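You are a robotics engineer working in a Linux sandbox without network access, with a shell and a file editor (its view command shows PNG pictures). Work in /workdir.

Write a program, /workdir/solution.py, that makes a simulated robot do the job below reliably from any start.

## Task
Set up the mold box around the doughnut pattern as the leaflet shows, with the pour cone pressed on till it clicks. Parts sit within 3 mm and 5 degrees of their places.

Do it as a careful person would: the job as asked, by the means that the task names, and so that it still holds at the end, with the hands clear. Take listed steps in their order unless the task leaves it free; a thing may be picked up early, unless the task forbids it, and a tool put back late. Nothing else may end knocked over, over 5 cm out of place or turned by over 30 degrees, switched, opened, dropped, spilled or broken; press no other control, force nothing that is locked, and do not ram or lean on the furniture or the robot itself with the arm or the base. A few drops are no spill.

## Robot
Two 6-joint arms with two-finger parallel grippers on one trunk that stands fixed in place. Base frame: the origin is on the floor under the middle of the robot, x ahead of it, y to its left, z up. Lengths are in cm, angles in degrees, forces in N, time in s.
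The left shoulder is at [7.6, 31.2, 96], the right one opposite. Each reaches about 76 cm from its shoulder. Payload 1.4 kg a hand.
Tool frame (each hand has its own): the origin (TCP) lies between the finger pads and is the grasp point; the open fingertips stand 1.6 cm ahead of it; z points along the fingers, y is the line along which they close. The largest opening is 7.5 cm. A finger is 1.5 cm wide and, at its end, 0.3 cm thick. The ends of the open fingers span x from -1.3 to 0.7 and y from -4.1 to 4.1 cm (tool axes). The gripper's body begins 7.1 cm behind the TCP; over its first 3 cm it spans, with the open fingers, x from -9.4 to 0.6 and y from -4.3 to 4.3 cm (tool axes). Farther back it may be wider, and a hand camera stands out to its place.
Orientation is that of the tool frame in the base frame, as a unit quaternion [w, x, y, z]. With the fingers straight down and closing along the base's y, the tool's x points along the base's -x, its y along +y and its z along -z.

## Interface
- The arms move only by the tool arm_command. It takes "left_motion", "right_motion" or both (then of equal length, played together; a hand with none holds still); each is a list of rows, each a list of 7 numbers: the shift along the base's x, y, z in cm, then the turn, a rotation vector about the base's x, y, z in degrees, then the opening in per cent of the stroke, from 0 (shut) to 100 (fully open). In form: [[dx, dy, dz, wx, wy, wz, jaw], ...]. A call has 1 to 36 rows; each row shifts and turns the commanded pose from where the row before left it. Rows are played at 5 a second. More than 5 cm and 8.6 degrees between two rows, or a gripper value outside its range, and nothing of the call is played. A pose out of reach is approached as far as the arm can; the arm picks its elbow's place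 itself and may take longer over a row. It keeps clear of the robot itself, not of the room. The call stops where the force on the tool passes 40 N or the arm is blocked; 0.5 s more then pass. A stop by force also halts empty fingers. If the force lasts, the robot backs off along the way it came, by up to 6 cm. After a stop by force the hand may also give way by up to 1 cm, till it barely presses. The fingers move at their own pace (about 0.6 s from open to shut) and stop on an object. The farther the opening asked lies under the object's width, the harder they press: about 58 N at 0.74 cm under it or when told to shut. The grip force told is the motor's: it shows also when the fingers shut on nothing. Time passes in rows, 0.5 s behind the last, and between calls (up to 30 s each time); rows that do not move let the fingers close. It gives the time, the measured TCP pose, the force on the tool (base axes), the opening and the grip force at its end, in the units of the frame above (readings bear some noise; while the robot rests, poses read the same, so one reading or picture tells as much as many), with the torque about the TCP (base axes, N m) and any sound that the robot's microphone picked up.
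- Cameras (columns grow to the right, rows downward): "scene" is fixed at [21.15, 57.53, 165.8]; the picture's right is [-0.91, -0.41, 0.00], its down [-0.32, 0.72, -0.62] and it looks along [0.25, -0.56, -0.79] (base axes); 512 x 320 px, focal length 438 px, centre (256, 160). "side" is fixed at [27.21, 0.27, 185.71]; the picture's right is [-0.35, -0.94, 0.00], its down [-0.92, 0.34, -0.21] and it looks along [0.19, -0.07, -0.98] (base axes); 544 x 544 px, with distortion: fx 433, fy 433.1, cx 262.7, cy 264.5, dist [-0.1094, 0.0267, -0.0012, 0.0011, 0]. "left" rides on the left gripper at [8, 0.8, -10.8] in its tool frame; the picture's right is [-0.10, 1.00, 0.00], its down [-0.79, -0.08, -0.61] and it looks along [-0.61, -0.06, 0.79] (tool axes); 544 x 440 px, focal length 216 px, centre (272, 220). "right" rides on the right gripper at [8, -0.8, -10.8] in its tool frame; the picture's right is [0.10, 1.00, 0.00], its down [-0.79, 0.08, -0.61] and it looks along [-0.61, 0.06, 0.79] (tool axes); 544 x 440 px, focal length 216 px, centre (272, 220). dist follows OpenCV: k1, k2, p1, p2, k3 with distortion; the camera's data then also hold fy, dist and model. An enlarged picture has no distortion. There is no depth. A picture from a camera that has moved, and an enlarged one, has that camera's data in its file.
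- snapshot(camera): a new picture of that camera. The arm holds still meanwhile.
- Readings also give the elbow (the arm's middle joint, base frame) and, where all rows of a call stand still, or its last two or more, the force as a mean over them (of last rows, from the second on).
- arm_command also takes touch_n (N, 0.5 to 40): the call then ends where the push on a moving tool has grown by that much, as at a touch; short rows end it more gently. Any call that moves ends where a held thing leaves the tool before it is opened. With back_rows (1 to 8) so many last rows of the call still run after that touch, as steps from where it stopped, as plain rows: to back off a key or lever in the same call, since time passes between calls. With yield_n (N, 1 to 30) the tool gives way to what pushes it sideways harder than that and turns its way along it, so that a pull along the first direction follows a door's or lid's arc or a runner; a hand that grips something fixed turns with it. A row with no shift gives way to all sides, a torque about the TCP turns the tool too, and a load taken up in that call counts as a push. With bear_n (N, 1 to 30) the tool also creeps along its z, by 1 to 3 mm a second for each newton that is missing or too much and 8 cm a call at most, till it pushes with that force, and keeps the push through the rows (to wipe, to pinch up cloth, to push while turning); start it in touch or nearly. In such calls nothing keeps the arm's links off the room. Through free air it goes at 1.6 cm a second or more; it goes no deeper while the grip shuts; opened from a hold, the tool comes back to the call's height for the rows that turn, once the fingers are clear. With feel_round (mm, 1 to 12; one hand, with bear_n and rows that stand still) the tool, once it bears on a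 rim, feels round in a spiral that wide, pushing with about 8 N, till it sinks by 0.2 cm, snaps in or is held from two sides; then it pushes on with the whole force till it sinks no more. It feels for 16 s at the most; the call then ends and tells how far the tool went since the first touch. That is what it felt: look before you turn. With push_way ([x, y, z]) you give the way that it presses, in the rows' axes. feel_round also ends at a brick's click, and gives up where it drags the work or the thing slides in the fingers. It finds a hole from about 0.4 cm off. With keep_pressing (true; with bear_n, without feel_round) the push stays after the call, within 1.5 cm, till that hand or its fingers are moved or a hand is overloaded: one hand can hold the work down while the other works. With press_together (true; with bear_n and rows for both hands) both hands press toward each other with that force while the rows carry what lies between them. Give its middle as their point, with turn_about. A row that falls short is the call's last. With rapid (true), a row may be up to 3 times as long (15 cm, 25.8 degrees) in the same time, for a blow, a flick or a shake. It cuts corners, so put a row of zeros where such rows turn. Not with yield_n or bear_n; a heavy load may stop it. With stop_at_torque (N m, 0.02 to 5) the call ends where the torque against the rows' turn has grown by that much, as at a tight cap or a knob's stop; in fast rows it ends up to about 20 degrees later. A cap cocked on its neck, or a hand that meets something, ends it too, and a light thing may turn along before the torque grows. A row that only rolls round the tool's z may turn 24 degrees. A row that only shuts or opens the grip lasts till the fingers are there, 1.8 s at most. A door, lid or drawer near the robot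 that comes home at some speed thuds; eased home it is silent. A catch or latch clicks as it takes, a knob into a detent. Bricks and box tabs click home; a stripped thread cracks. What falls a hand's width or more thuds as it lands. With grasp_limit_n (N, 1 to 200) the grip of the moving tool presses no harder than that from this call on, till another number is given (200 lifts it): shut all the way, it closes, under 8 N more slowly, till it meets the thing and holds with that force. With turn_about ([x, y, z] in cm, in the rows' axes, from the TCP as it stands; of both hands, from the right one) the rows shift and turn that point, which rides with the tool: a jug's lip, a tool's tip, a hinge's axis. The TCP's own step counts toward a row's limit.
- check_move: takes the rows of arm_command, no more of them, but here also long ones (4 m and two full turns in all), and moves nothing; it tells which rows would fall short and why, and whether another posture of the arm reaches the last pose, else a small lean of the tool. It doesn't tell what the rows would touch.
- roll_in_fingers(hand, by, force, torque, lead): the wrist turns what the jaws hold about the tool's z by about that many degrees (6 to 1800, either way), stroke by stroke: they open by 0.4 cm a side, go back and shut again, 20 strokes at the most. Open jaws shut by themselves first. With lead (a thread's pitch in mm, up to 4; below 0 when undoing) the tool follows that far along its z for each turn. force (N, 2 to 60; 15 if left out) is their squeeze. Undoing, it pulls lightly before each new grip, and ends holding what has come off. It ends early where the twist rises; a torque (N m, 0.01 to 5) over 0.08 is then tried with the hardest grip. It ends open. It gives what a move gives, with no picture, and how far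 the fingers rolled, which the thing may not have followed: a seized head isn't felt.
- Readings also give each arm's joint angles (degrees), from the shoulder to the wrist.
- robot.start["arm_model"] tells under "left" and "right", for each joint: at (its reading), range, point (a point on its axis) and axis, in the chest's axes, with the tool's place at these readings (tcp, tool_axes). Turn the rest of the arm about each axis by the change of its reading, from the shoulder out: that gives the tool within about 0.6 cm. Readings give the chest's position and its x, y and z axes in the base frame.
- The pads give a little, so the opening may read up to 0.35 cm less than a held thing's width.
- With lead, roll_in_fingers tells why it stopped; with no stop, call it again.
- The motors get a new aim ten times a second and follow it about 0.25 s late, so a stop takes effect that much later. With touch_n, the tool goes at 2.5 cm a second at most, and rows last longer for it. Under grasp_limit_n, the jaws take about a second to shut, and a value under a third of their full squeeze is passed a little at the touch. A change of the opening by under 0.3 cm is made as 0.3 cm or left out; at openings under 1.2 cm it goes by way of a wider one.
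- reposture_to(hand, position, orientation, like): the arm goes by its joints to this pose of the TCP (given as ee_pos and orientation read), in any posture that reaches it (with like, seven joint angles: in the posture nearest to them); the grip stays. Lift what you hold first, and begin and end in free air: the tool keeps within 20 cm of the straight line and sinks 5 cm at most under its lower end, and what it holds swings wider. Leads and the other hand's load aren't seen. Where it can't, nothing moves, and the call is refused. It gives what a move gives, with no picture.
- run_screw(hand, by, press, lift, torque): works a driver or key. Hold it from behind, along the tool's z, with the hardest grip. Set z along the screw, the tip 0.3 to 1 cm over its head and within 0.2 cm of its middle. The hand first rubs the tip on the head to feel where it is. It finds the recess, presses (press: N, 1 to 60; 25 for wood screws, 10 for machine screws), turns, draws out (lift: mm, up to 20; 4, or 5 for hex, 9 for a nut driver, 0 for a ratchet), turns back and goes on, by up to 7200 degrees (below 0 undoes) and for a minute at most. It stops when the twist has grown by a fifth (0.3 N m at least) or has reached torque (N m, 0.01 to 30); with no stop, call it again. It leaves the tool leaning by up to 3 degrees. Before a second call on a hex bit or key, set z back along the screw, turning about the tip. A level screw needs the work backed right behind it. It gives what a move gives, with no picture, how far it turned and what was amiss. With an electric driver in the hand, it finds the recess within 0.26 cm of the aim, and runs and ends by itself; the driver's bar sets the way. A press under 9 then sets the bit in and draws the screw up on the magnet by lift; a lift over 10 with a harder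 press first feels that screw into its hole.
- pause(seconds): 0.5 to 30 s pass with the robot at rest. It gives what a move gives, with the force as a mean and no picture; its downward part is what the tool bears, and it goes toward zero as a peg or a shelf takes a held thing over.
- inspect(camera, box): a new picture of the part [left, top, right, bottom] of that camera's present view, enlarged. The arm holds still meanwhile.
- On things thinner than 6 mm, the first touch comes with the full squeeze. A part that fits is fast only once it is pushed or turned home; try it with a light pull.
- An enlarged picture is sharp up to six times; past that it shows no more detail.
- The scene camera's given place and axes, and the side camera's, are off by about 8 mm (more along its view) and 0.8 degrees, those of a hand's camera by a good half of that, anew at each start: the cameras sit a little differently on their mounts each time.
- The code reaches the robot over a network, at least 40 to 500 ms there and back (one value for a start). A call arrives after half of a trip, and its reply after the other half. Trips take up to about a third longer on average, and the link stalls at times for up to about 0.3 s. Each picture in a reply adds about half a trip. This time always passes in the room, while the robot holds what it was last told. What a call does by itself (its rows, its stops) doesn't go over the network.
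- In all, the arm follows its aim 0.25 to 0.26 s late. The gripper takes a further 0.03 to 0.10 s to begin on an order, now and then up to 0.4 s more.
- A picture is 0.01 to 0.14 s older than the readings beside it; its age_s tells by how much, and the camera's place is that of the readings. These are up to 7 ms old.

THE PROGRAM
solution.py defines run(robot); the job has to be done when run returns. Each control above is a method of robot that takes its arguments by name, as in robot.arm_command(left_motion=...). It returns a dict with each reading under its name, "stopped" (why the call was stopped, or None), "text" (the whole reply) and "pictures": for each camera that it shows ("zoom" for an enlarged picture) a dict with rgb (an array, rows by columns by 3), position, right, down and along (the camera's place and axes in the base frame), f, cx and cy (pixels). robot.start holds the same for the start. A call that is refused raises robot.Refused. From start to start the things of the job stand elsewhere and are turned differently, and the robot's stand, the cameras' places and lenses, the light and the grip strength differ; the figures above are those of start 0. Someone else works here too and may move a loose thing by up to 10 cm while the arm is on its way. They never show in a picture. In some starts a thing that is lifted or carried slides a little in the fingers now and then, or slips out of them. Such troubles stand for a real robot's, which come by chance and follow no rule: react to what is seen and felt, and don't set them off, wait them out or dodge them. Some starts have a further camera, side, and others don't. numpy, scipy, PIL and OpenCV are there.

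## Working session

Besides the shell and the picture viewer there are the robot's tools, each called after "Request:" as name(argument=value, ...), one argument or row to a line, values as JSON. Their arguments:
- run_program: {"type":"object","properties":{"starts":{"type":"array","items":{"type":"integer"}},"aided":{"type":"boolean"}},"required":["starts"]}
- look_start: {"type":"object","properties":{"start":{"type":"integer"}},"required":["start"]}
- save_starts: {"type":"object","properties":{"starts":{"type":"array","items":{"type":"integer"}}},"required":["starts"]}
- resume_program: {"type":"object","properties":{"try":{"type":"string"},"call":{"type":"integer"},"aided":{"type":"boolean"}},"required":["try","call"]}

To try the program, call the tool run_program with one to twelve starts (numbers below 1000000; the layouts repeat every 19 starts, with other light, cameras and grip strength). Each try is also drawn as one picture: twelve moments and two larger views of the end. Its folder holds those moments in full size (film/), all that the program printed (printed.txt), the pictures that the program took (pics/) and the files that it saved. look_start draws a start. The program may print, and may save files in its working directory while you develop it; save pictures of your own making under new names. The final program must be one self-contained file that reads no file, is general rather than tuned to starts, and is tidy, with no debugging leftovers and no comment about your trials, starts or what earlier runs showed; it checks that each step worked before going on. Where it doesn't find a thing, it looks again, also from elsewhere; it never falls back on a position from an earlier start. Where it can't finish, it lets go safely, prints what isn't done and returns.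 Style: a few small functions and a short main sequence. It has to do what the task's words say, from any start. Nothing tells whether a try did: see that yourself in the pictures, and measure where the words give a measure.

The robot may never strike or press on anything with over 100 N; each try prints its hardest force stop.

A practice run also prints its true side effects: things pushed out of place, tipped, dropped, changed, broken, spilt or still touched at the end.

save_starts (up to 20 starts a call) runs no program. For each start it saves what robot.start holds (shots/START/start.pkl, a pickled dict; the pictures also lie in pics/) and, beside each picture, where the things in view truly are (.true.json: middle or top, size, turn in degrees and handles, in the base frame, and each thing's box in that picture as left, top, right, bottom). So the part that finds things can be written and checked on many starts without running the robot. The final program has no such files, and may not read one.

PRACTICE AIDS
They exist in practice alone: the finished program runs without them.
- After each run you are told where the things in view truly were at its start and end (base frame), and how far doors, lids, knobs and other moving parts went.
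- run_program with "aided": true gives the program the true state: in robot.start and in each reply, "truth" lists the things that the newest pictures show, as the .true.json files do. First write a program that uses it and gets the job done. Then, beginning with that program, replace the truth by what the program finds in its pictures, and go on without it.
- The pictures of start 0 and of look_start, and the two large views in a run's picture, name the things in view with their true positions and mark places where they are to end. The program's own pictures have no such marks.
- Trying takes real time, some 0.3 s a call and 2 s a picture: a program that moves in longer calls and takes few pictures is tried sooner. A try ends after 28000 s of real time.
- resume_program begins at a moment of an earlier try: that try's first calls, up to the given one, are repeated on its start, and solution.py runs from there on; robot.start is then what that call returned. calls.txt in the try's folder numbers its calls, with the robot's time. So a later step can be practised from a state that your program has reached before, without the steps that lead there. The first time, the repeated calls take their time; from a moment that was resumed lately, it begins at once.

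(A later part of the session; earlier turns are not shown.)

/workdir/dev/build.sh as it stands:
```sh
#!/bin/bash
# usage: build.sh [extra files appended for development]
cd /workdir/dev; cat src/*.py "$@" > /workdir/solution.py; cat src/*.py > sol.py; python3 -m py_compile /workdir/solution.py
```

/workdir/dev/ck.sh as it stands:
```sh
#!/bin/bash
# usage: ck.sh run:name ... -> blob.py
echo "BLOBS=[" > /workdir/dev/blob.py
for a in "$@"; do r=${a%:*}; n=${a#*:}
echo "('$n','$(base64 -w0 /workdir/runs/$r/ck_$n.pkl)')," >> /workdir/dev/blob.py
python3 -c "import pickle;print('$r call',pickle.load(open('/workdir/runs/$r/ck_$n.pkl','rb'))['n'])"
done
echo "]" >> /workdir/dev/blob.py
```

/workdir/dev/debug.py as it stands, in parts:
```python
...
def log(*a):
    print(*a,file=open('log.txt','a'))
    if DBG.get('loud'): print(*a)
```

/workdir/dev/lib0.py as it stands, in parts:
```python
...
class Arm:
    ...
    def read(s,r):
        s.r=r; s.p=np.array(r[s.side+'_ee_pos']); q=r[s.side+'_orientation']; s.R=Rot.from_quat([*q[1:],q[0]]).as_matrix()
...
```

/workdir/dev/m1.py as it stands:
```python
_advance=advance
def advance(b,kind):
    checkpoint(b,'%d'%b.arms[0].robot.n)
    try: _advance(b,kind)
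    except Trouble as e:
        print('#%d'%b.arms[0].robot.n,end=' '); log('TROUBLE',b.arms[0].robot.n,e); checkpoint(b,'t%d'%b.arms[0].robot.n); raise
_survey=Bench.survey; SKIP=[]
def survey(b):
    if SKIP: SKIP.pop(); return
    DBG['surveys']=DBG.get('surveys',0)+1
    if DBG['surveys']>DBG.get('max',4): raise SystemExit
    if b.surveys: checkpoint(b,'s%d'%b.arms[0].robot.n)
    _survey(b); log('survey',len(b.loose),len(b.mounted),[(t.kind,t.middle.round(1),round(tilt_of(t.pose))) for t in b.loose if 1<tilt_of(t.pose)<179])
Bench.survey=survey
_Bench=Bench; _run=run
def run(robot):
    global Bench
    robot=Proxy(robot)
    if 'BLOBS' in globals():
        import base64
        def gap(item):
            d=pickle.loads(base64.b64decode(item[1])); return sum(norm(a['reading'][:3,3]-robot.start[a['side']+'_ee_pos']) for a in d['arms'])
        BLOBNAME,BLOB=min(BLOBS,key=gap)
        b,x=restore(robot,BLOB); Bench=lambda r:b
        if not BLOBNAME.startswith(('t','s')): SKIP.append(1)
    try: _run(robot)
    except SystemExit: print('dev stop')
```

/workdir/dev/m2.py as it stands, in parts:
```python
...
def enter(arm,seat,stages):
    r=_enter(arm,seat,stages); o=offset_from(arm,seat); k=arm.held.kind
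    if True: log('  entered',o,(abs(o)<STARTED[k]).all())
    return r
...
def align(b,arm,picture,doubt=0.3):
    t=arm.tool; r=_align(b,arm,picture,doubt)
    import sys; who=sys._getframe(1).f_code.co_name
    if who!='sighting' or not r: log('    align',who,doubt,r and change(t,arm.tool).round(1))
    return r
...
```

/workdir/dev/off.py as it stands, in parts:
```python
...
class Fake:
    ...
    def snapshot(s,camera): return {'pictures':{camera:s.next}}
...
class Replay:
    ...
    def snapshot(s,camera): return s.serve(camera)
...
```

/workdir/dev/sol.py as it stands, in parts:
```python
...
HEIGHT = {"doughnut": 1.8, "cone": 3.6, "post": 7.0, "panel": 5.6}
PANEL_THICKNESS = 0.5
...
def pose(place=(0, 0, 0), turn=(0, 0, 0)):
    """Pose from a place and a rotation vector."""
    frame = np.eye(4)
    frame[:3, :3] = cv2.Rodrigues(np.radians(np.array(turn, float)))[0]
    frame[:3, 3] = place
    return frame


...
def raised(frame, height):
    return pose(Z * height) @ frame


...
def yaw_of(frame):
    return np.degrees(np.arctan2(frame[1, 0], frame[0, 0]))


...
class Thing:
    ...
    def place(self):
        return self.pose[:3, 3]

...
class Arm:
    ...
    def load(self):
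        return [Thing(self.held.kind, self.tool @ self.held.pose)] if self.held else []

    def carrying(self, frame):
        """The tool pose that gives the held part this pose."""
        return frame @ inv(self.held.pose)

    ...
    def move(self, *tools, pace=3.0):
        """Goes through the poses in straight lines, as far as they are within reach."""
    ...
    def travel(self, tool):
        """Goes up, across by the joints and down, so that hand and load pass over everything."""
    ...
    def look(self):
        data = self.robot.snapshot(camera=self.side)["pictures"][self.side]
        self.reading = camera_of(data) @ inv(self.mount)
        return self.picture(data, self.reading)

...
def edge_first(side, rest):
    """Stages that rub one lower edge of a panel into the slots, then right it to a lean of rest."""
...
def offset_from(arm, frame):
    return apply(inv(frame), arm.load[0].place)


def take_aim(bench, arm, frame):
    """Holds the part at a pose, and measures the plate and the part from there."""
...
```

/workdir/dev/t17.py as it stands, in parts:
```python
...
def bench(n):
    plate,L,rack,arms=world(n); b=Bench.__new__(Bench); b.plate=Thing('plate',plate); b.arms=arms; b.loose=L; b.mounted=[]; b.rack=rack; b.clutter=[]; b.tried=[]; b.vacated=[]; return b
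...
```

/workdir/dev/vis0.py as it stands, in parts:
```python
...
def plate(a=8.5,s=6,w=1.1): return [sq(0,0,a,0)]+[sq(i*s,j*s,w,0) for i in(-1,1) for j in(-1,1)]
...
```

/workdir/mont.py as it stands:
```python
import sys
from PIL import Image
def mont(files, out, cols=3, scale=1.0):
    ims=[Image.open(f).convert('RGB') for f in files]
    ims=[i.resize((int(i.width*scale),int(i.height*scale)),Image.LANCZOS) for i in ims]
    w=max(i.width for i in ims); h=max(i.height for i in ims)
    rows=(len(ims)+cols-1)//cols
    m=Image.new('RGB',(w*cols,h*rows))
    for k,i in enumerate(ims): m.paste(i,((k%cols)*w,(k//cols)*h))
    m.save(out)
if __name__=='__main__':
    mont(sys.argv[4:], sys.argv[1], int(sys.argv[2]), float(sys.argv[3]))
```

```bash
cd /workdir/runs; for s in 76 78 91; do echo == $s; grep -v align 044_start$s/log.txt | cut -c1-130; done
```

```text
== 76
survey 10 0 []
#75 doughnut r1.8 t30 a-1 h1>32 [ 42. -25.]>[52.  6.]
  seen (array([-0.55, -0.06, -0.08]), '0.81')
  seen (array([-0.03, -0.01,  0.04]), '0.74')
  entered [-0.05 -0.03  0.51] True
  letgo z 76.18
  seated (array([ 0.06, -0.06,  0.11]), '0.72')
#104 cone l0.5 t30 a-0 h-60>-28 [46. -7.]>[52.  6.]
  seen (array([-0.14, -0.03,  0.02]), '0.95')
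  seen (array([-0.01,  0.02,  0.01]), '0.94')
  entered [-0.09 -0.01  0.37] True
  letgo z 77.68
#132 post r0.4 t50 a0 h33>2 [ 55. -13.]>[58.  1.]
  seen (array([-0.22,  0.1 ,  0.01]), '0.83')
  seen (array([-0.02, -0.04,  0.07]), '0.86')
  entered [-0.2  -0.25  0.3 ] True
  letgo z 74.71
  seated (array([-0.01, -0.02, -0.06]), '0.78')
#162 post l0.3 t50 a0 h-22>2 [48. 18.]>[57. 13.]
  seen (array([-0.21, -0.25,  0.01]), '0.82')
  seen (array([ 0.02, -0.03, -0.01]), '0.85')
TROUBLE 175 the post slipped out of the fingers
survey 7 3 []
#250 post l4.1 t55 a-1 h-15>2 [63.  4.]>[57. 12.]
  seen None
TROUBLE 254 the post is not where it was
survey 7 3 [('post', array([52.3, 19.9, 75. ]), 90)]
#331 post l0.8 t40 a0 h-79>2 [ 44. -13.]>[57. 12.]
  seen (array([ 0.34, -0.26,  0.34]), '0.81')
  seen (array([-0.02, -0.09,  0.03]), '0.90')
  entered [0.24 0.2  0.41] True
  letgo z 74.65
  seated (array([-0.01, -0.  ,  0.01]), '0.93')
#360 post l8.4 t110 a-1 h-44>-60 [50. 22.]>[44. -4.] RELAY
  seen (array([-0.05, -0.07,  0.04]), '0.59')
  seen (array([ 0.02, -0.01,  0.05]), '0.60')
  letgo z 74.97
#384 post r3.0 t65 a-1 h-60>2 [44. -4.]>[46.  0.]
  seen (array([ 0.11, -0.12,  0.04]), '0.95')
  seen (array([-0.  , -0.01,  0.01]), '0.88')
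  entered [-0.24  0.14  0.45] True
  letgo z 74.80
  seated (array([ 0.  , -0.01,  0.02]), '0.94')
#413 post r4.0 t50 a-0 h33>25 [65.  4.]>[46. -7.] RELAY
  seen (array([-0.12,  0.15,  0.02]), '0.76')
  seen (array([ 0.02,  0.03, -0.01]), '0.88')
  letgo z 74.12
#441 post l0.4 t50 a0 h-20>2 [46. -7.]>[45. 12.]
  seen (array([0.67, 0.28, 0.06]), '0.89')
  seen (array([-0.  , -0.  ,  0.04]), '0.91')
  entered [0.03 0.16 0.67] True
  letgo z 74.73
  seated (array([0.01, 0.03, 0.07]), '0.95')
#469 panel l5.5 t55 a0 h-21>-88 [54. 25.]>[58.  6.] L4
  seen (array([-0.01, -0.15,  0.04]), '0.90')
  seen (array([0.08, 0.  , 0.02]), '0.82')
  entered [-0.52 -0.12  4.51] True
  letgo z 79.85
  seated (array([-0.03, -0.  , -0.  ]), '0.93')
#500 panel l0.7 t30 a0 h-21>2 [55. 28.]>[52.  0.]
  seen (array([-0.07, -0.09,  0.03]), '0.91')
  seen (array([ 0.08, -0.05,  0.06]), '0.89')
  entered [-0.34  0.05  4.81] True
  letgo z 76.45
  seated (array([ 0.05, -0.05,  0.06]), '0.90')
#532 panel l0.5 t25 a0 h-21>2 [56. 32.]>[51. 12.]
  seen (array([-0.07, -0.21, -0.04]), '0.91')
  seen (array([ 0.01, -0.01, -0.02]), '0.90')
  entered [-0.39  0.21  4.76] True
  letgo z 76.63
  seated (array([ 0.01, -0.06,  0.03]), '0.84')
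#563 panel l0.6 t25 a0 h-21>-88 [58. 35.]>[46.  6.]
  seen (array([-0.06, -0.05, -0.06]), '0.92')
  seen (array([ 0.03, -0.05, -0.03]), '0.87')
  entered [-0.22 -0.12  4.75] True
  letgo z 76.34
  seated (array([ 0.04, -0.01,  0.07]), '0.96')
== 78
survey 10 0 []
#76 doughnut r0.9 t15 a-0 h1>30 [ 42. -28.]>[47. -8.]
  seen (array([-0.29, -0.04,  0.1 ]), '0.92')
  seen (array([-0.03,  0.03,  0.15]), '0.91')
  entered [ 0.11 -0.05  0.62] True
  letgo z 76.23
  seated (array([ 0.01, -0.02,  0.1 ]), '0.72')
#106 cone r0.7 t35 a-0 h-30>30 [ 64. -32.]>[47. -8.]
  seen (array([-0.05, -0.02,  0.16]), '0.92')
  seen (array([-0.02, -0.04,  0.11]), '0.94')
  entered [ 0.04 -0.    0.5 ] True
  letgo z 77.64
#135 post r0.5 t50 a0 h3>-0 [ 46. -40.]>[53. -2.]
  seen (array([-0.25,  0.23,  0.14]), '0.82')
  seen (array([-0.01,  0.08,  0.22]), '0.84')
  entered [-0.18  0.18  0.47] True
  letgo z 74.73
  seated (array([-0.01,  0.01, -0.05]), '0.83')
#164 post r0.2 t50 a0 h-4>-0 [ 51. -32.]>[ 53. -14.]
  seen (array([-0.26,  0.13,  0.17]), '0.91')
  seen (array([-0.11,  0.11,  0.05]), '0.89')
  entered [-0.16  0.32  0.43] True
  letgo z 74.77
  seated (array([-0.  , -0.02, -0.04]), '0.82')
#192 post l0.5 t50 a0 h-77>-0 [ 32. -14.]>[41. -2.]
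  seen (array([0.31, 0.36, 0.04]), '0.84')
  seen (array([-0.02,  0.02,  0.05]), '0.86')
  entered [0.01 0.28 0.59] True
  letgo z 74.91
  seated (array([-0.01,  0.  ,  0.03]), '0.93')
#222 post r0.4 t50 a0 h-33>-0 [ 37. -37.]>[ 41. -14.]
  seen (array([-0.36,  0.1 ,  0.12]), '0.87')
  seen (array([-0.12,  0.05,  0.1 ]), '0.88')
  entered [-0.13  0.18  0.5 ] True
  letgo z 74.82
  seated (array([0.  , 0.  , 0.04]), '0.88')
#250 panel l5.1 t50 a-4 h-30>-90 [52. 10.]>[53. -8.] L4
  seen (array([ 0.14, -0.19,  0.05]), '0.83')
  seen (array([ 0.05,  0.08, -0.02]), '0.89')
  entered [-0.38 -0.16  4.36] True
  letgo z 79.66
  seated (array([-0.02,  0.01, -0.05]), '1.00')
#282 panel l0.6 t25 a0 h-30>-0 [55. 16.]>[47. -2.]
  seen (array([ 0.21, -0.24, -0.07]), '0.92')
  seen (array([ 0.05, -0.09, -0.04]), '0.93')
  entered [-0.19  0.24  4.67] True
  letgo z 76.36
  seated (array([0.01, 0.05, 0.03]), '0.74')
#318 panel l2.1 t55 a0 h-30>-0 [54. 13.]>[ 47. -14.]
  seen (array([-0.01, -0.15,  0.01]), '0.88')
  seen (array([ 0.14, -0.01, -0.03]), '0.93')
  entered [-0.38  0.06  4.55] True
  letgo z 76.31
  seated None
TROUBLE 353 the panel is not in its seat
survey 1 9 []
#432 panel l0.5 t25 a0 h-31>-90 [58. 19.]>[41. -8.]
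  seen (array([-0.29, -0.07, -0.09]), '0.92')
  seen (array([-0.  , -0.06, -0.03]), '0.92')
  entered [-0.19 -0.14  4.82] True
  letgo z 76.36
  seated (array([ 0.03, -0.1 ,  0.07]), '0.97')
== 91
survey 10 0 []
#68 doughnut r2.4 t35 a-1 h0>47 [ 55. -23.]>[51. 11.]
  seen (array([-0.61, -0.34, -0.39]), '0.78')
  seen (array([-0.13,  0.21,  0.07]), '0.73')
  entered [-0.02  0.12  0.75] True
  letgo z 76.24
  seated (array([ 0.04, -0.1 ,  0.02]), '0.69')
#97 cone r0.9 t45 a-0 h15>47 [ 68. -11.]>[51. 11.]
  seen (array([ 0.11, -0.28, -0.24]), '0.97')
  seen (array([ 0.05, -0.22, -0.04]), '0.98')
  entered [-0.15  0.01  0.41] True
  letgo z 77.19
#129 post l0.6 t45 a0 h-31>2 [66. 10.]>[58.  5.]
  seen (array([ 0.05, -0.08,  0.03]), '0.85')
  seen (array([-0.  , -0.08,  0.02]), '0.85')
  entered [-0.07  0.16  0.28] True
  letgo z 74.66
  seated (array([ 0.  , -0.03,  0.04]), '0.86')
#159 post l0.6 t45 a0 h-83>2 [ 48. -11.]>[57. 17.]
  seen (array([ 0.13, -0.15,  0.33]), '1.00')
  seen (array([0.06, 0.29, 0.19]), '0.99')
  entered [-0.09  0.25  0.23] True
  letgo z 74.72
  seated (array([-0.01,  0.02,  0.03]), '0.93')
#190 post r0.6 t50 a0 h8>2 [47. -4.]>[46.  4.]
  seen (array([-0.07,  0.16, -0.04]), '0.78')
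  seen (array([-0.  ,  0.01,  0.04]), '0.75')
  entered [-0.39 -0.1   0.19] True
  letgo z 74.78
  seated (array([-0.01, -0.03, -0.04]), '0.94')
#223 post l0.2 t50 a0 h-49>2 [ 34. -11.]>[45. 16.]
  seen (array([0.23, 0.32, 0.11]), '0.80')
  seen (array([-0.27,  0.07,  0.13]), '0.76')
  entered [-0.03  0.32  0.43] True
  letgo z 74.73
  seated (array([-0.01,  0.03, -0.06]), '0.97')
#254 panel l2.6 t50 a0 h-34>-88 [47. 30.]>[57. 11.]
  seen (array([-0.19, -0.13, -0.07]), '0.90')
  seen (array([-0.03,  0.03, -0.02]), '0.91')
  entered [-0.37 -0.05  4.44] True
  letgo z 76.22
  seated (array([ 0.04,  0.  , -0.01]), '0.89')
#289 panel l0.6 t25 a0 h-34>2 [49. 33.]>[52.  5.]
  seen (array([ 0.05,  0.2 , -0.  ]), '0.93')
  seen (array([ 0.01, -0.06, -0.  ]), '0.90')
  entered [-0.15  0.25  4.74] True
  entered [-0.29  0.19  4.69] True
  letgo z 76.07
  seated (array([-0.01, -0.04,  0.02]), '0.89')
#338 panel l0.6 t25 a0 h-34>2 [51. 36.]>[51. 17.]
  seen (array([0.1 , 0.23, 0.03]), '0.93')
  seen (array([-0.07,  0.1 ,  0.07]), '0.91')
  entered [0.18 0.29 5.22] False
  entered [-0.2   0.14  5.2 ] False
  entered [-0.1   0.38  5.27] False
  entered [-0.4   0.09  4.83] True
  entered [-0.12  0.15  5.27] False
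  entered [0.09 0.05 5.13] True
TROUBLE 426 the panel did not go in
  letgo z 75.15
survey 2 8 []
#519 panel l0.7 t15 a0 h-37>3 [47. 31.]>[51. 17.]
  seen (array([-0.26, -0.75,  1.22]), '0.87')
  seen (array([ 0.16, -0.35,  0.58]), '0.90')
  entered [0.03 0.21 4.97] True
  entered [-0.37  0.02  4.54] True
  letgo z 76.07
  seated (array([-0.01,  0.02, -0.05]), '0.99')
#569 panel l0.8 t25 a0 h-37>-87 [53. 39.]>[45. 10.]
  seen (array([-0.05,  0.07,  0.09]), '0.89')
  seen (array([-0.02,  0.14,  0.04]), '0.86')
  entered [-0.1  -0.26  4.89] True
  letgo z 76.30
  seated (array([ 0.05, -0.07,  0.05]), '0.95')
```

View /workdir/runs/044_start76/film.png

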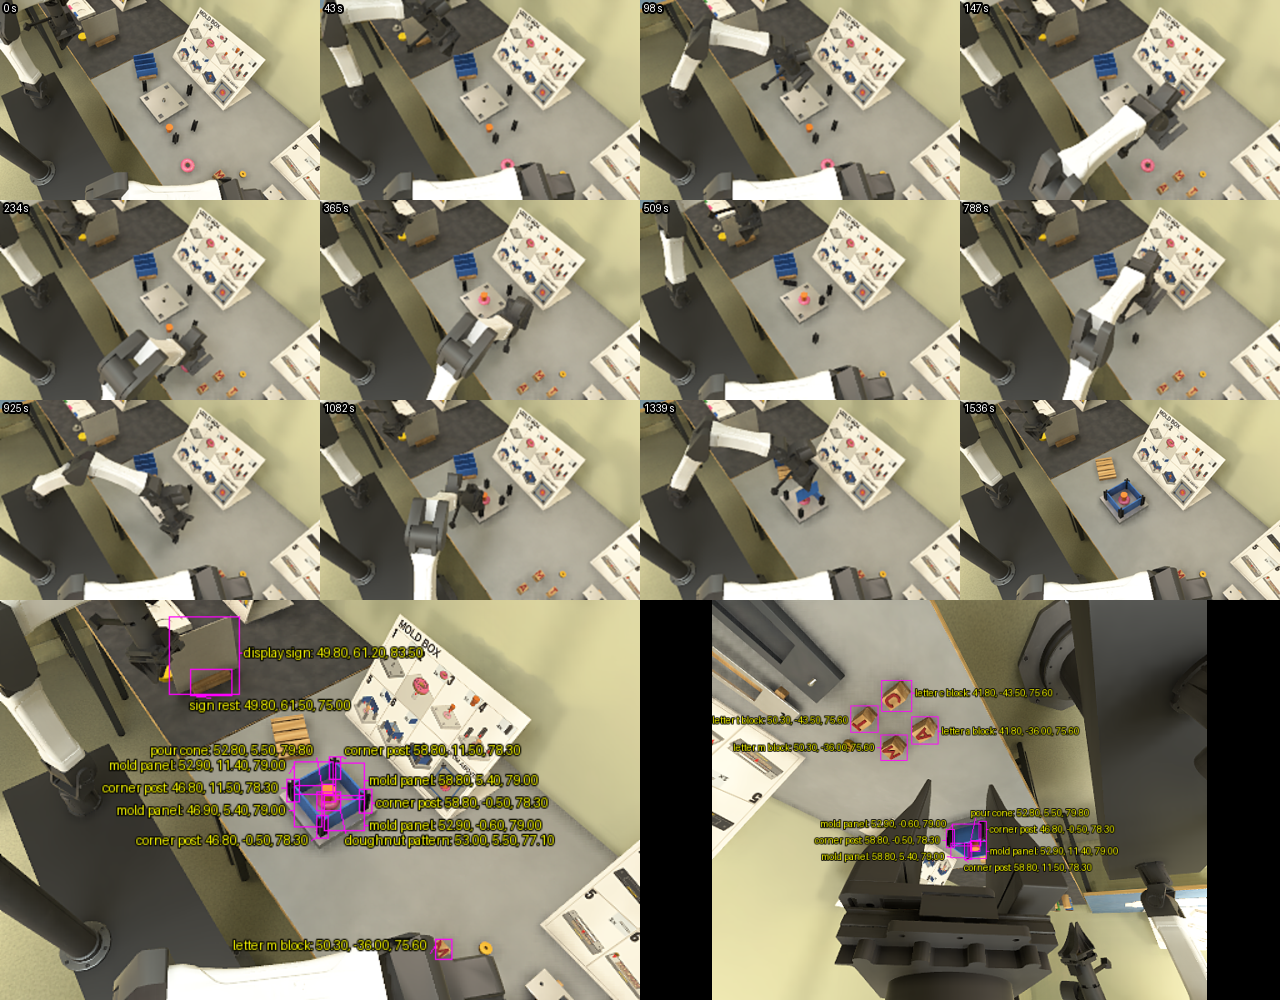

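```bash
cd /workdir/runs; cat > /workdir/dev/stats.py <<'E'
import sys,re,glob,collections
ent=collections.defaultdict(list); sup=collections.defaultdict(list)
for d in sorted(sum([glob.glob('/workdir/runs/'+a+'*') for a in sys.argv[1:]],[])):
    try: L=open(d+'/log.txt').read().split('\n')
    except: continue
    kind=None;n=0;head=''
    def flush():
        if kind and n: ent[kind].append(n)
        if n>1: print(d[-11:],head,'entries',n)
    for l in L:
        if l.startswith('#'): flush(); kind=l.split()[1]; n=0; head=l
        elif 'entered' in l: n+=1
        elif 'seated' in l or 'seen' in l:
            m=re.search(r"'([\d.]+)'",l); sup[(kind,l.split()[0])].append(float(m.group(1)) if m else 0)
        elif 'TROUBLE' in l: print(d[-11:],'   ',l)
    flush()
for k,v in ent.items(): print(k,collections.Counter(v))
for k,v in sup.items(): print(k,len(v),sorted(v)[:8])
E
python3 /workdir/dev/stats.py 044; sed -n '/#338/,/#569/p' 044_start91/log.txt
```

```text
044_start76     TROUBLE 175 the post slipped out of the fingers
044_start76     TROUBLE 254 the post is not where it was
044_start77     TROUBLE 103 the cone is not where it was
044_start77 #172 cone r0.4 t30 a-0 h15>33 [ 45. -24.]>[49.  1.] entries 2
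044_start78     TROUBLE 353 the panel is not in its seat
044_start79 #288 panel l0.5 t25 a0 h7>-5 [55. 14.]>[48.  4.] entries 2
044_start82 #160 post l1.9 t55 a-1 h-9>6 [70.  6.]>[64.  8.] entries 4
044_start84 #105 cone l0.0 t20 a-0 h-56>-34 [36. -9.]>[54.  4.] entries 2
044_start86 #92 cone r0.6 t35 a-0 h15>44 [ 50. -16.]>[53.  4.] entries 2
044_start91 #289 panel l0.6 t25 a0 h-34>2 [49. 33.]>[52.  5.] entries 2
044_start91     TROUBLE 426 the panel did not go in
044_start91 #338 panel l0.6 t25 a0 h-34>2 [51. 36.]>[51. 17.] entries 6
044_start91 #519 panel l0.7 t15 a0 h-37>3 [47. 31.]>[51. 17.] entries 2
044_start92 #258 panel l2.5 t40 a-1 h14>-87 [53. 29.]>[53.  3.] entries 2
doughnut Counter({1: 12})
cone Counter({1: 9, 2: 3})
post Counter({1: 47, 4: 1})
panel Counter({1: 44, 2: 4, 6: 1})
('doughnut', 'seen') 24 [0.65, 0.66, 0.73, 0.74, 0.78, 0.8, 0.81, 0.86]
('doughnut', 'seated') 12 [0.65, 0.68, 0.69, 0.69, 0.7, 0.71, 0.72, 0.72]
('cone', 'seen') 25 [0, 0.91, 0.92, 0.92, 0.93, 0.93, 0.94, 0.94]
('post', 'seen') 103 [0, 0.59, 0.6, 0.65, 0.7, 0.71, 0.71, 0.75]
('post', 'seated') 48 [0.78, 0.78, 0.78, 0.79, 0.8, 0.8, 0.81, 0.82]
('panel', 'seen') 98 [0.82, 0.82, 0.83, 0.85, 0.86, 0.86, 0.86, 0.86]
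('panel', 'seated') 48 [0, 0.64, 0.72, 0.74, 0.74, 0.77, 0.77, 0.78]
#338 panel l0.6 t25 a0 h-34>2 [51. 36.]>[51. 17.]
  seen (array([0.1 , 0.23, 0.03]), '0.93')
  seen (array([-0.07,  0.1 ,  0.07]), '0.91')
    align set_in 0.3 [ 0.1  0.1  0.   0.2 -0.   0.3]
    align take_aim 0.12 [-0.  -0.1  0.  -0.   0.  -0. ]
  entered [0.18 0.29 5.22] False
    align take_aim 0.12 [ 0.1  0.   0.   0.1 -0.   0. ]
  entered [-0.2   0.14  5.2 ] False
    align take_aim 0.12 [ 0.1  0.   0.   0.  -0.  -0. ]
  entered [-0.1   0.38  5.27] False
    align take_aim 0.12 [-0. -0.  0. -0.  0. -0.]
  entered [-0.4   0.09  4.83] True
    align take_aim 0.12 [ 0.  0. -0.  0.  0.  0.]
  entered [-0.12  0.15  5.27] False
    align take_aim 0.12 [-0.  -0.  -0.  -0.   0.1 -0.1]
  entered [0.09 0.05 5.13] True
TROUBLE 426 the panel did not go in
    align take_aim 0.12 [-0.  -0.  -0.   0.  -0.  -0.1]
  letgo z 75.15
survey 2 8 []
#519 panel l0.7 t15 a0 h-37>3 [47. 31.]>[51. 17.]
  seen (array([-0.26, -0.75,  1.22]), '0.87')
  seen (array([ 0.16, -0.35,  0.58]), '0.90')
    align set_in 0.3 [-0.   0.3  0.3  0.3 -0.   0.1]
    align take_aim 0.12 [-0.1 -0.1  0.1 -0.2  0.1  0. ]
  entered [0.03 0.21 4.97] True
    align take_aim 0.12 [ 0.   0.1  0.   0.1 -0.  -0. ]
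  entered [-0.37  0.02  4.54] True
  letgo z 76.07
  seated (array([-0.01,  0.02, -0.05]), '0.99')
#569 panel l0.8 t25 a0 h-37>-87 [53. 39.]>[45. 10.]
```

```bash
cd /workdir/runs/044_start91; ls | head -40; ls fits | grep jpg | tr '\n' ' '; cat /workdir/dev/rep.py
```

```text
calls.txt
ck_129.pkl
ck_159.pkl
ck_190.pkl
ck_223.pkl
ck_254.pkl
ck_289.pkl
ck_338.pkl
ck_519.pkl
ck_569.pkl
ck_68.pkl
ck_97.pkl
ck_s442.pkl
ck_t426.pkl
film
film.png
fits
log.txt
pics
printed.txt
replies.txt
sends.pkl
solution.py
001_plate.jpg 002_doughnut.jpg 003_plate.jpg 004_doughnut.jpg 005_plate.jpg 006_plate.jpg 007_doughnut.jpg 008_plate.jpg 009_doughnut.jpg 010_plate.jpg 011_cone.jpg 012_plate.jpg 013_cone.jpg 014_plate.jpg 015_plate.jpg 016_cone.jpg 017_plate.jpg 018_post.jpg 019_plate.jpg 020_post.jpg 021_plate.jpg 022_plate.jpg 023_post.jpg 024_post.jpg 025_post.jpg 026_post.jpg 027_post.jpg 028_plate.jpg 029_post.jpg 030_plate.jpg 031_post.jpg 032_plate.jpg 033_post.jpg 034_plate.jpg 035_plate.jpg 036_post.jpg 037_post.jpg 038_post.jpg 039_post.jpg 040_post.jpg 041_plate.jpg 042_post.jpg 043_plate.jpg 044_post.jpg 045_plate.jpg 046_post.jpg 047_plate.jpg 048_plate.jpg 049_post.jpg 050_plate.jpg 051_post.jpg 052_plate.jpg 053_post.jpg 054_plate.jpg 055_post.jpg 056_plate.jpg 057_plate.jpg 058_post.jpg 059_plate.jpg 060_post.jpg 061_plate.jpg 062_panel.jpg 063_plate.jpg 064_panel.jpg 065_plate.jpg 066_plate.jpg 067_panel.jpg 068_plate.jpg 069_panel.jpg 070_plate.jpg 071_panel.jpg 072_plate.jpg 073_panel.jpg 074_plate.jpg 075_plate.jpg 076_panel.jpg 077_plate.jpg 078_panel.jpg 079_plate.jpg 080_panel.jpg 081_plate.jpg 082_panel.jpg 083_plate.jpg 084_panel.jpg 085_plate.jpg 086_plate.jpg 087_panel.jpg 088_plate.jpg 089_panel.jpg 090_plate.jpg 091_panel.jpg 092_plate.jpg 093_panel.jpg 094_plate.jpg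 095_panel.jpg 096_plate.jpg 097_panel.jpg 098_plate.jpg 099_panel.jpg 100_plate.jpg 101_panel.jpg 102_plate.jpg 103_panel.jpg 104_plate.jpg 105_plate.jpg 106_panel.jpg 107_plate.jpg 108_panel.jpg 109_panel.jpg 110_plate.jpg 111_panel.jpg 112_plate.jpg 113_panel.jpg 114_plate.jpg 115_panel.jpg 116_plate.jpg 117_plate.jpg 118_panel.jpg 119_plate.jpg 120_panel.jpg import re,sys
t=open(f'/workdir/runs/{sys.argv[1]}/replies.txt').read().split('--- '); lo,hi=int(sys.argv[2]),int(sys.argv[3]); S=sys.argv[4] if len(sys.argv)>4 else 'right'
for b in t[1:]:
    n=int(b.split()[0])
    g=lambda k:re.search(k+r': (.*)',b).group(1)
    if lo<=n<=hi: print(n,g('clock'),g(S+'_ee_pos'),g(S+'_finger_gap'),g(S+'_gripper_force'),g(S+'_ft_force'),' '.join(l for l in b.split('\n')[1:] if not l.startswith(('left','right','chest','clock')))[:150])
```

```bash
cd /workdir/runs/044_start91/fits; python3 /workdir/mont.py /tmp/a.png 3 0.8 086_plate.jpg 087_panel.jpg 089_panel.jpg 091_panel.jpg 097_panel.jpg 099_panel.jpg 101_panel.jpg 103_panel.jpg 106_panel.jpg; python3 /workdir/dev/rep.py 044_start91 350 430 left | cut -c1-150
```

```text
350 861.9 [52.8, 36.31, 81.54] 0.41 58.1 [0.2, 0.9, -2.5] 
351 865.7 [51.24, 18.23, 92.69] 0.41 57.7 [2.7, -0.4, -0.8] 
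353 867.3 [52.36, 17.26, 88.45] 0.41 58.2 [-0.3, -0.9, 0.5] 
354 870.7 [52.35, 17.33, 88.15] 0.41 57.6 [-0.5, 0.4, -1.0] 
355 874.1 [52.62, 17.49, 88.39] 0.41 57.8 [-3.5, 0.3, -1.0] 
356 877.5 [52.31, 17.59, 88.24] 0.41 57.9 [1.2, -0.2, 0.8] 
359 879.2 [51.79, 17.64, 87.25] 0.41 57.8 [3.5, -0.7, -0.8] 
360 882.7 [52.11, 17.55, 87.54] 0.41 57.9 [-1.9, 0.6, 0.2] 
361 886.2 [51.94, 17.75, 87.37] 0.41 58.3 [-0.9, 0.4, -1.2] 
362 889.6 [51.83, 17.65, 87.58] 0.41 57.8 [0.5, 0.4, 0.6] 
363 897.4 [52.05, 17.95, 86.77] 0.41 58.5 [-3.3, 1.1, -1.2] 
364 902.4 [52.13, 16.73, 86.55] 0.41 58.0 [-0.8, 0.7, 6.5] 
365 904.0 [52.44, 16.74, 87.84] 0.41 58.2 [-1.6, -0.4, -2.5] 
366 905.6 [52.09, 17.82, 88.63] 0.41 57.9 [-0.5, -0.7, -1.0] 
367 909.0 [52.15, 17.64, 88.83] 0.41 57.8 [0.0, -0.4, -2.3] 
368 912.4 [51.79, 17.66, 88.67] 0.41 57.9 [0.2, -0.3, -1.1] 
369 915.8 [52.0, 17.73, 88.94] 0.41 58.1 [0.6, -0.1, -0.8] 
372 917.6 [51.64, 17.6, 87.55] 0.41 57.9 [3.0, 0.0, 0.0] 
373 921.0 [51.81, 17.49, 87.58] 0.41 57.7 [-0.8, 0.0, 0.1] 
374 924.4 [51.65, 17.44, 87.36] 0.41 57.4 [-2.5, 0.8, -1.2] 
375 927.9 [51.78, 17.5, 87.62] 0.41 58.0 [0.8, 0.4, 0.1] 
376 935.7 [51.67, 17.86, 86.64] 0.41 58.1 [-2.3, 1.0, -0.8] 
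377 940.9 [51.54, 16.47, 86.54] 0.41 57.7 [-1.6, 1.2, 5.4] 
378 942.6 [51.62, 16.56, 87.67] 0.41 57.8 [3.0, -1.6, 0.3] 
379 944.0 [51.8, 17.74, 88.61] 0.41 57.7 [2.7, 0.1, -0.8] 
380 947.4 [51.94, 17.54, 88.88] 0.41 57.8 [-1.5, 0.8, -1.4] 
383 949.1 [51.82, 17.57, 87.57] 0.41 58.0 [0.0, -0.4, 1.3] 
384 952.5 [51.73, 17.74, 87.24] 0.41 57.6 [0.5, -0.2, -0.8] 
385 956.0 [51.95, 17.45, 87.62] 0.41 58.2 [0.6, 0.9, -0.2] 
386 959.4 [51.95, 17.57, 87.43] 0.41 58.4 [0.8, 0.4, 1.3] 
387 967.2 [51.68, 17.9, 86.54] 0.41 58.3 [2.1, 0.2, -2.3] 
388 972.5 [51.74, 16.74, 86.55] 0.41 58.0 [2.6, 1.0, 7.9] 
389 974.1 [51.83, 16.87, 87.68] 0.41 57.8 [0.6, 0.2, -1.5] 
390 975.5 [51.69, 17.62, 88.66] 0.41 57.8 [4.2, -0.2, 0.2] 
391 978.9 [51.93, 17.55, 88.89] 0.41 58.1 [-2.8, 1.1, -1.7] 
394 980.5 [52.12, 17.72, 87.66] 0.41 57.7 [-0.2, -0.1, 0.2] 
395 984.0 [52.1, 17.71, 87.57] 0.41 58.4 [-0.9, -0.1, -1.8] 
396 987.4 [52.15, 17.8, 87.51] 0.41 58.2 [-1.3, 0.6, -0.8] 
397 990.8 [52.22, 17.78, 87.65] 0.41 58.0 [-1.5, 0.2, -0.8] 
398 998.6 [51.97, 18.06, 86.45] 0.41 58.4 [-0.8, -0.4, -2.0] 
399 1003.6 [51.86, 16.64, 86.23] 0.41 58.0 [-0.2, 0.1, 0.8] 
400 1006.0 [51.95, 16.52, 84.94] 0.41 57.9 [-0.6, 0.6, 0.9] 
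401 1008.5 [51.95, 16.54, 83.77] 0.41 57.8 [-1.5, 0.1, 0.9] 
402 1010.9 [51.95, 16.5, 82.84] 0.41 58.1 [-5.2, 1.8, 5.5] 
403 1013.3 [51.89, 16.56, 82.21] 0.41 57.7 [-5.3, 0.3, 18.0] 
404 1016.9 [52.02, 16.45, 87.72] 0.41 58.3 [0.7, 0.4, -1.1] 
405 1018.4 [51.86, 17.79, 88.7] 0.41 57.9 [3.6, -1.0, -0.2] 
406 1021.8 [52.07, 17.64, 88.8] 0.41 57.9 [2.4, -0.4, -0.6] 
409 1023.5 [51.36, 17.4, 87.46] 0.41 57.8 [0.7, 1.0, -0.2] 
410 1026.9 [51.66, 17.37, 87.62] 0.41 58.4 [-2.5, 1.8, -0.2] 
411 1030.3 [51.61, 17.35, 87.78] 0.41 57.8 [-3.1, 0.5, -0.4] 
412 1033.8 [51.61, 17.35, 87.49] 0.41 57.9 [-1.1, 0.3, -0.9] 
413 1041.6 [51.49, 17.7, 86.73] 0.41 57.9 [-4.0, 0.4, -1.1] 
414 1046.6 [51.46, 16.41, 86.69] 0.41 57.5 [3.6, -0.9, 10.9] 
415 1048.2 [51.39, 16.51, 87.83] 0.41 58.5 [0.6, -1.3, -2.0] 
416 1049.7 [51.76, 17.81, 88.67] 0.41 58.2 [4.3, -0.7, -1.4] 
417 1053.1 [52.0, 17.77, 88.9] 0.41 57.8 [0.6, 0.6, -0.6] 
420 1054.8 [52.23, 17.73, 87.76] 0.41 58.4 [-2.8, -0.5, 0.4] 
421 1058.2 [52.34, 17.93, 87.67] 0.41 57.8 [0.5, 0.5, -0.8] 
422 1061.6 [52.47, 17.87, 87.55] 0.41 58.2 [-2.4, 0.0, 0.0] 
423 1069.5 [52.32, 18.05, 86.5] 0.41 57.9 [-4.2, -0.2, -0.5] 
424 1074.5 [52.48, 16.72, 86.54] 0.41 57.6 [0.5, -0.1, 5.4] 
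425 1076.9 [52.96, 16.68, 86.15] 0.41 58.2 [-8.1, 1.3, 15.5] 
426 1078.9 [52.84, 16.67, 87.66] 0.41 58.3 [0.1, -0.1, -2.4] 
427 1080.5 [52.79, 16.64, 89.32] 0.41 58.1 [-0.8, -0.7, -1.6] 
428 1084.6 [48.21, 29.88, 83.12] 0.41 58.6 [-0.1, -0.7, 1.8] 
429 1085.6 [48.17, 29.82, 81.92] 0.41 58.1 [0.3, -0.4, 1.8] 
430 1089.0 [48.07, 29.86, 81.59] 0.41 58.1 [1.7, 0.1, 0.0] 
```

View /tmp/a.png

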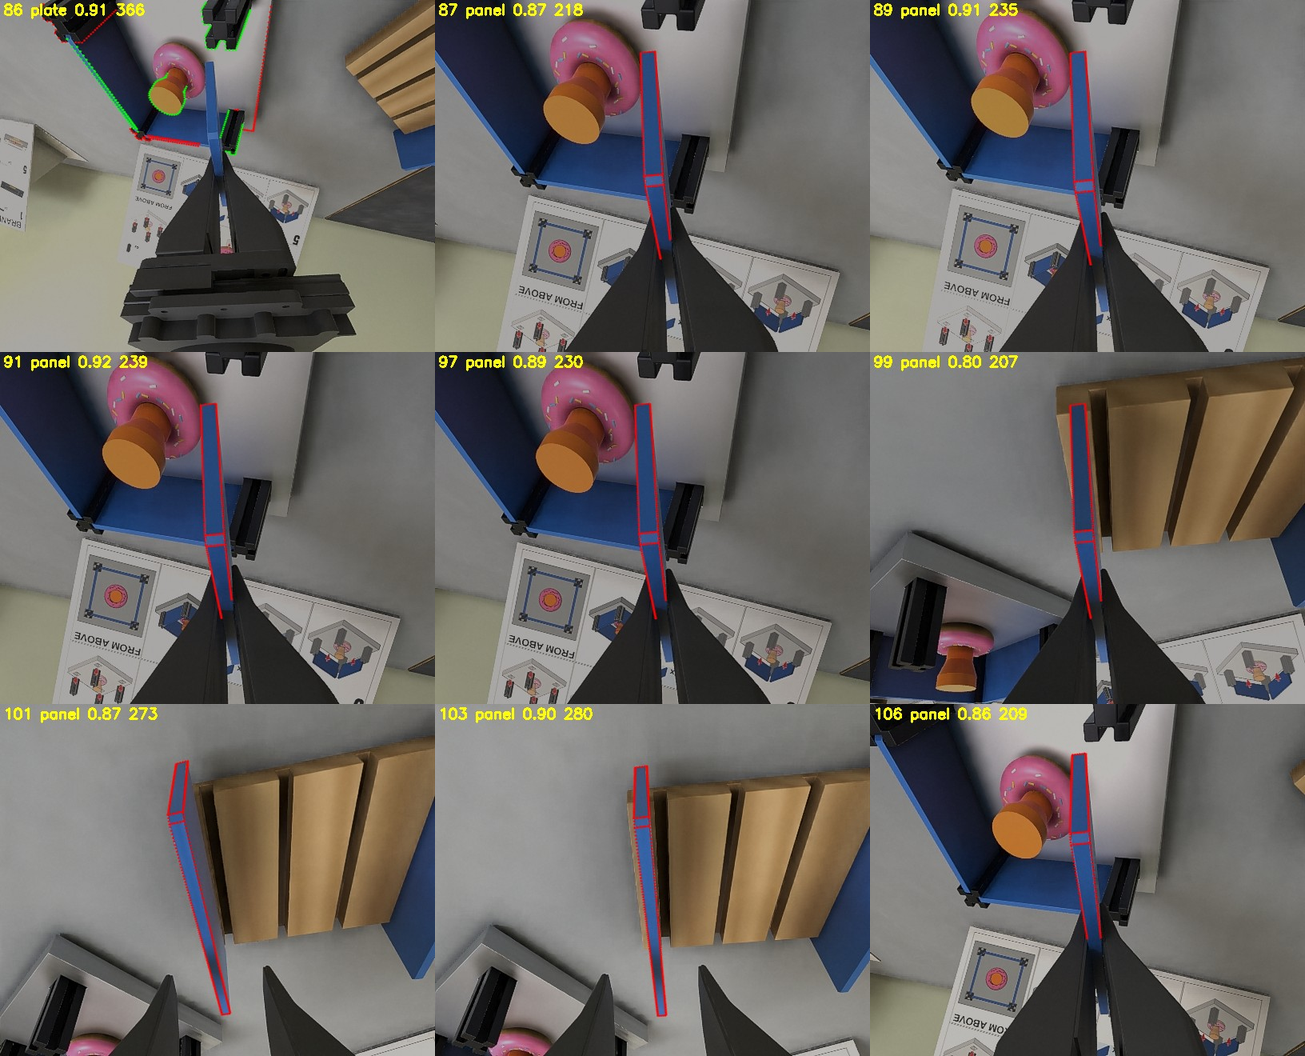

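```bash
cd /workdir/runs; grep -l "left the tool\|slipp" */printed.txt */replies.txt 2>/dev/null | cut -d/ -f1 | sort -u | while read d; do echo "$d: $(grep -h -i 'slipp' $d/printed.txt | head -3 | cut -c1-90 | tr '\n' '|')"; done; ls -d 0[2-4]*_start* | cut -d_ -f1 | uniq -c | tr '\n' ' '; python3 /workdir/dev/rep.py 044_start76 168 178 left | cut -c1-260
```

```text
020_start0: 
021_start0: 
024_start0: 
026_start3: the post slipped out of the fingers|
035_start41: TROUBLE #174 the post slipped out of the fingers [27.0, 14.6]|
035_start50: TROUBLE #180 the cone slipped out of the fingers [13.3, 26.8]|
035_start54: TROUBLE #172 the post slipped out of the fingers [27.1, 7.4]|
041_start55: #263 Setback: the post slipped out of the fingers.|
042_start55:     raise Trouble("the %s slipped out of the fingers" % kind)|<run_path>.Trouble: the post slipped out of the fingers|
043_start71: #83 Setback: the doughnut slipped out of the fingers.|
043_start72: Setback: the doughnut slipped out of the fingers.|
044_start76: #175 Setback: the post slipped out of the fingers.|
      1 020       1 021       1 022       1 023       1 024       2 025       2 026       1 027       1 028       1 029       1 030       1 031       1 032       1 033       6 034      12 035       1 036       1 037       1 038       1 039       1 040       1 041       1 042      12 043      12 044 170 440.4 [49.97, 17.57, 82.67] 5.38 0.1 [-2.1, 0.5, 0.5] 
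171 442.3 [49.82, 17.46, 78.33] 5.38 0.0 [-0.3, 0.5, 1.2] 
172 444.9 [49.7, 17.48, 78.21] 5.38 0.1 [-0.2, -0.8, 0.4] 
173 446.2 [49.85, 17.44, 78.31] 1.91 57.8 [-1.7, 1.1, 0.8] 
174 447.8 [49.65, 17.53, 80.54] 1.91 58.1 [0.8, 0.8, -2.0] 
175 449.8 [50.45, 17.38, 90.81] 0.0 33.8 [-0.1, -0.4, 0.4] stopped in row 5 (left hand): the held thing left the tool; the commanded pose is now the measured one 
176 451.9 [50.32, 17.37, 90.73] 0.0 34.4 [1.3, -0.2, 0.3] 
177 453.1 [50.32, 17.38, 90.75] 1.49 0.0 [0.1, 0.0, -0.8] 
178 455.0 [50.35, 17.47, 94.5] 1.49 0.2 [-1.1, -0.2, -1.3] 
```

```bash
cd /workdir; f=$(ls shots/*/pics/*left*.true.json | head -1); head -c 900 $f; ls dev
```

```text
{"time_s": 0.0, "things": [{"name": "doughnut pattern", "centre": [42.8, -25.4, 74.9], "size": [5.6, 5.6, 1.8], "yaw": 26.0, "tilt": 0, "foot_top_z": [74.0, 75.8]}, {"name": "corner post", "centre": [49.6, 17.4, 77.5], "size": [2.0, 2.0, 7.0], "yaw": -23.0, "tilt": 0, "foot_top_z": [74.0, 81.0], "box": [122, 253, 148, 284]}, {"name": "corner post", "centre": [66.3, 2.7, 77.5], "size": [2.0, 2.0, 7.0], "yaw": -17.0, "tilt": 0, "foot_top_z": [74.0, 81.0], "box": [105, 314, 119, 328]}, {"name": "corner post", "centre": [55.7, -13.7, 77.5], "size": [2.0, 2.0, 7.0], "yaw": 31.0, "tilt": 0, "foot_top_z": [74.0, 81.0], "box": [7, 283, 44, 316]}, {"name": "corner post", "centre": [45.2, -13.8, 77.5], "size": [2.0, 2.0, 7.0], "yaw": -169.0, "tilt": 0, "foot_top_z": [74.0, 81.0]}, {"name": "mold panel", "centre": [59.6, 33.8, 77.3], "size": [10.9, 0.5, 5.6], "yaw": -23.0, "tilt": 0, "foot_top_z": base.py
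blob.py
build.sh
cal.pkl
ck.sh
debug.py
ed.py
kin.py
lib0.py
log0.pkl
m1.py
m2.py
m3.py
m4.py
m5.py
m6.py
m7.py
m8.py
m9.py
m_survey.py
off.py
p1.py
rep.py
sol.py
src
src_ctx4
stats.py
t1.py
t10.py
t11.py
t12.py
t13.py
t14.py
t15.py
t16.py
t17.py
t18.py
t19.py
t2.py
t20.py
t21.py
t22.py
t23.py
t24.py
t25.py
t26.py
t27.py
t28.py
t29.py
t3.py
t30.py
t31.py
t4.py
t5.py
t6.py
t7.py
t8.py
t9.py
vis0.py
```

```bash
cd /workdir/dev; cat > m10.py <<'E'
def edge2(side, rest):
    def leaning(lean, inset, depth, along=0):
        return pose([along, side * (0.31 - inset), HEIGHT["panel"] - depth],
                    -X * side * lean) @ pose(-Y * side * PANEL_THICKNESS / 2)
    return [(0, leaning(17, 0.4, -0.6), (0, 0, 0)),
            (5, leaning(17, 0.4, 0.1), (0, 0, -0.3)),
            (5, leaning(17, 0.4, 0.2), (0, 0, -2.2)),
            (12, leaning(17, 0, 0.2), (0, 1.2 * side, -2.8)),
            (8, leaning(17, 0.15, 0.25, 0.35), (1.2, 0.3 * side, -3)),
            (12, leaning(17, 0.15, 0.25, -0.35), (-1.2, 0.3 * side, -3)),
            (8, leaning(17, 0.4, 0.2), (0, -0.6 * side, -3)),
            (12, leaning(17, 0, 0.3), (0, 1.4 * side, -3.2)),
            (14, leaning(rest, 0.06, 0.55), (0, 0.4 * side, -3.5))]
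def true_off(arm,seat,b):
    r=arm.robot.snapshot(camera=arm.side); P=[t for t in r['truth'] if t['name']=='mold panel']
    if not P: return None
    t=max(P,key=lambda t:t['centre'][2]); return np.array(t['centre']),t['yaw'],t['tilt']
def set_in(bench, arm, seat, stages, last):
    kind=arm.held.kind
    side=1 if stages[0][1][1,2]>0 else -1
    assert np.allclose(edge_first(side,0)[0][1],stages[0][1])
    above = raised(seat @ stages[0][1], 1.3)
    arm.travel(raised(arm.carrying(above), 2) @ pose(-3 * Z))
    picture = arm.look(); bench.align(arm, picture)
    for dx in (0,0.25,-0.25,0.5,-0.5,0):
      for name,f in (('old',edge_first),('new',edge2)):
        take_aim(bench, arm, above)
        t0=true_off(arm,seat,bench); bel=arm.load[0].middle-bench.plate.place
        stage = enter(arm, seat @ pose(X*dx), f(side,0))
        o=offset_from(arm, seat); t1=true_off(arm,seat,bench)
        print(name,dx,'bel',bel.round(2),'true',t0,'| after',o.round(2),t1,arm.reply[arm.side+'_ft_force'])
        arm.move(raised(arm.tool, max(1.2, above[2, 3] - arm.load[0].place[2] - 1)), pace=0.5)
    print('plate',bench.plate.place,yaw_of(bench.plate.pose)); raise SystemExit
E
./ck.sh 044_start91:338 044_start79:288 044_start92:258; ./build.sh debug.py m2.py blob.py m1.py m10.py
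```

```text
044_start91 call 338
044_start79 call 288
044_start92 call 258
```

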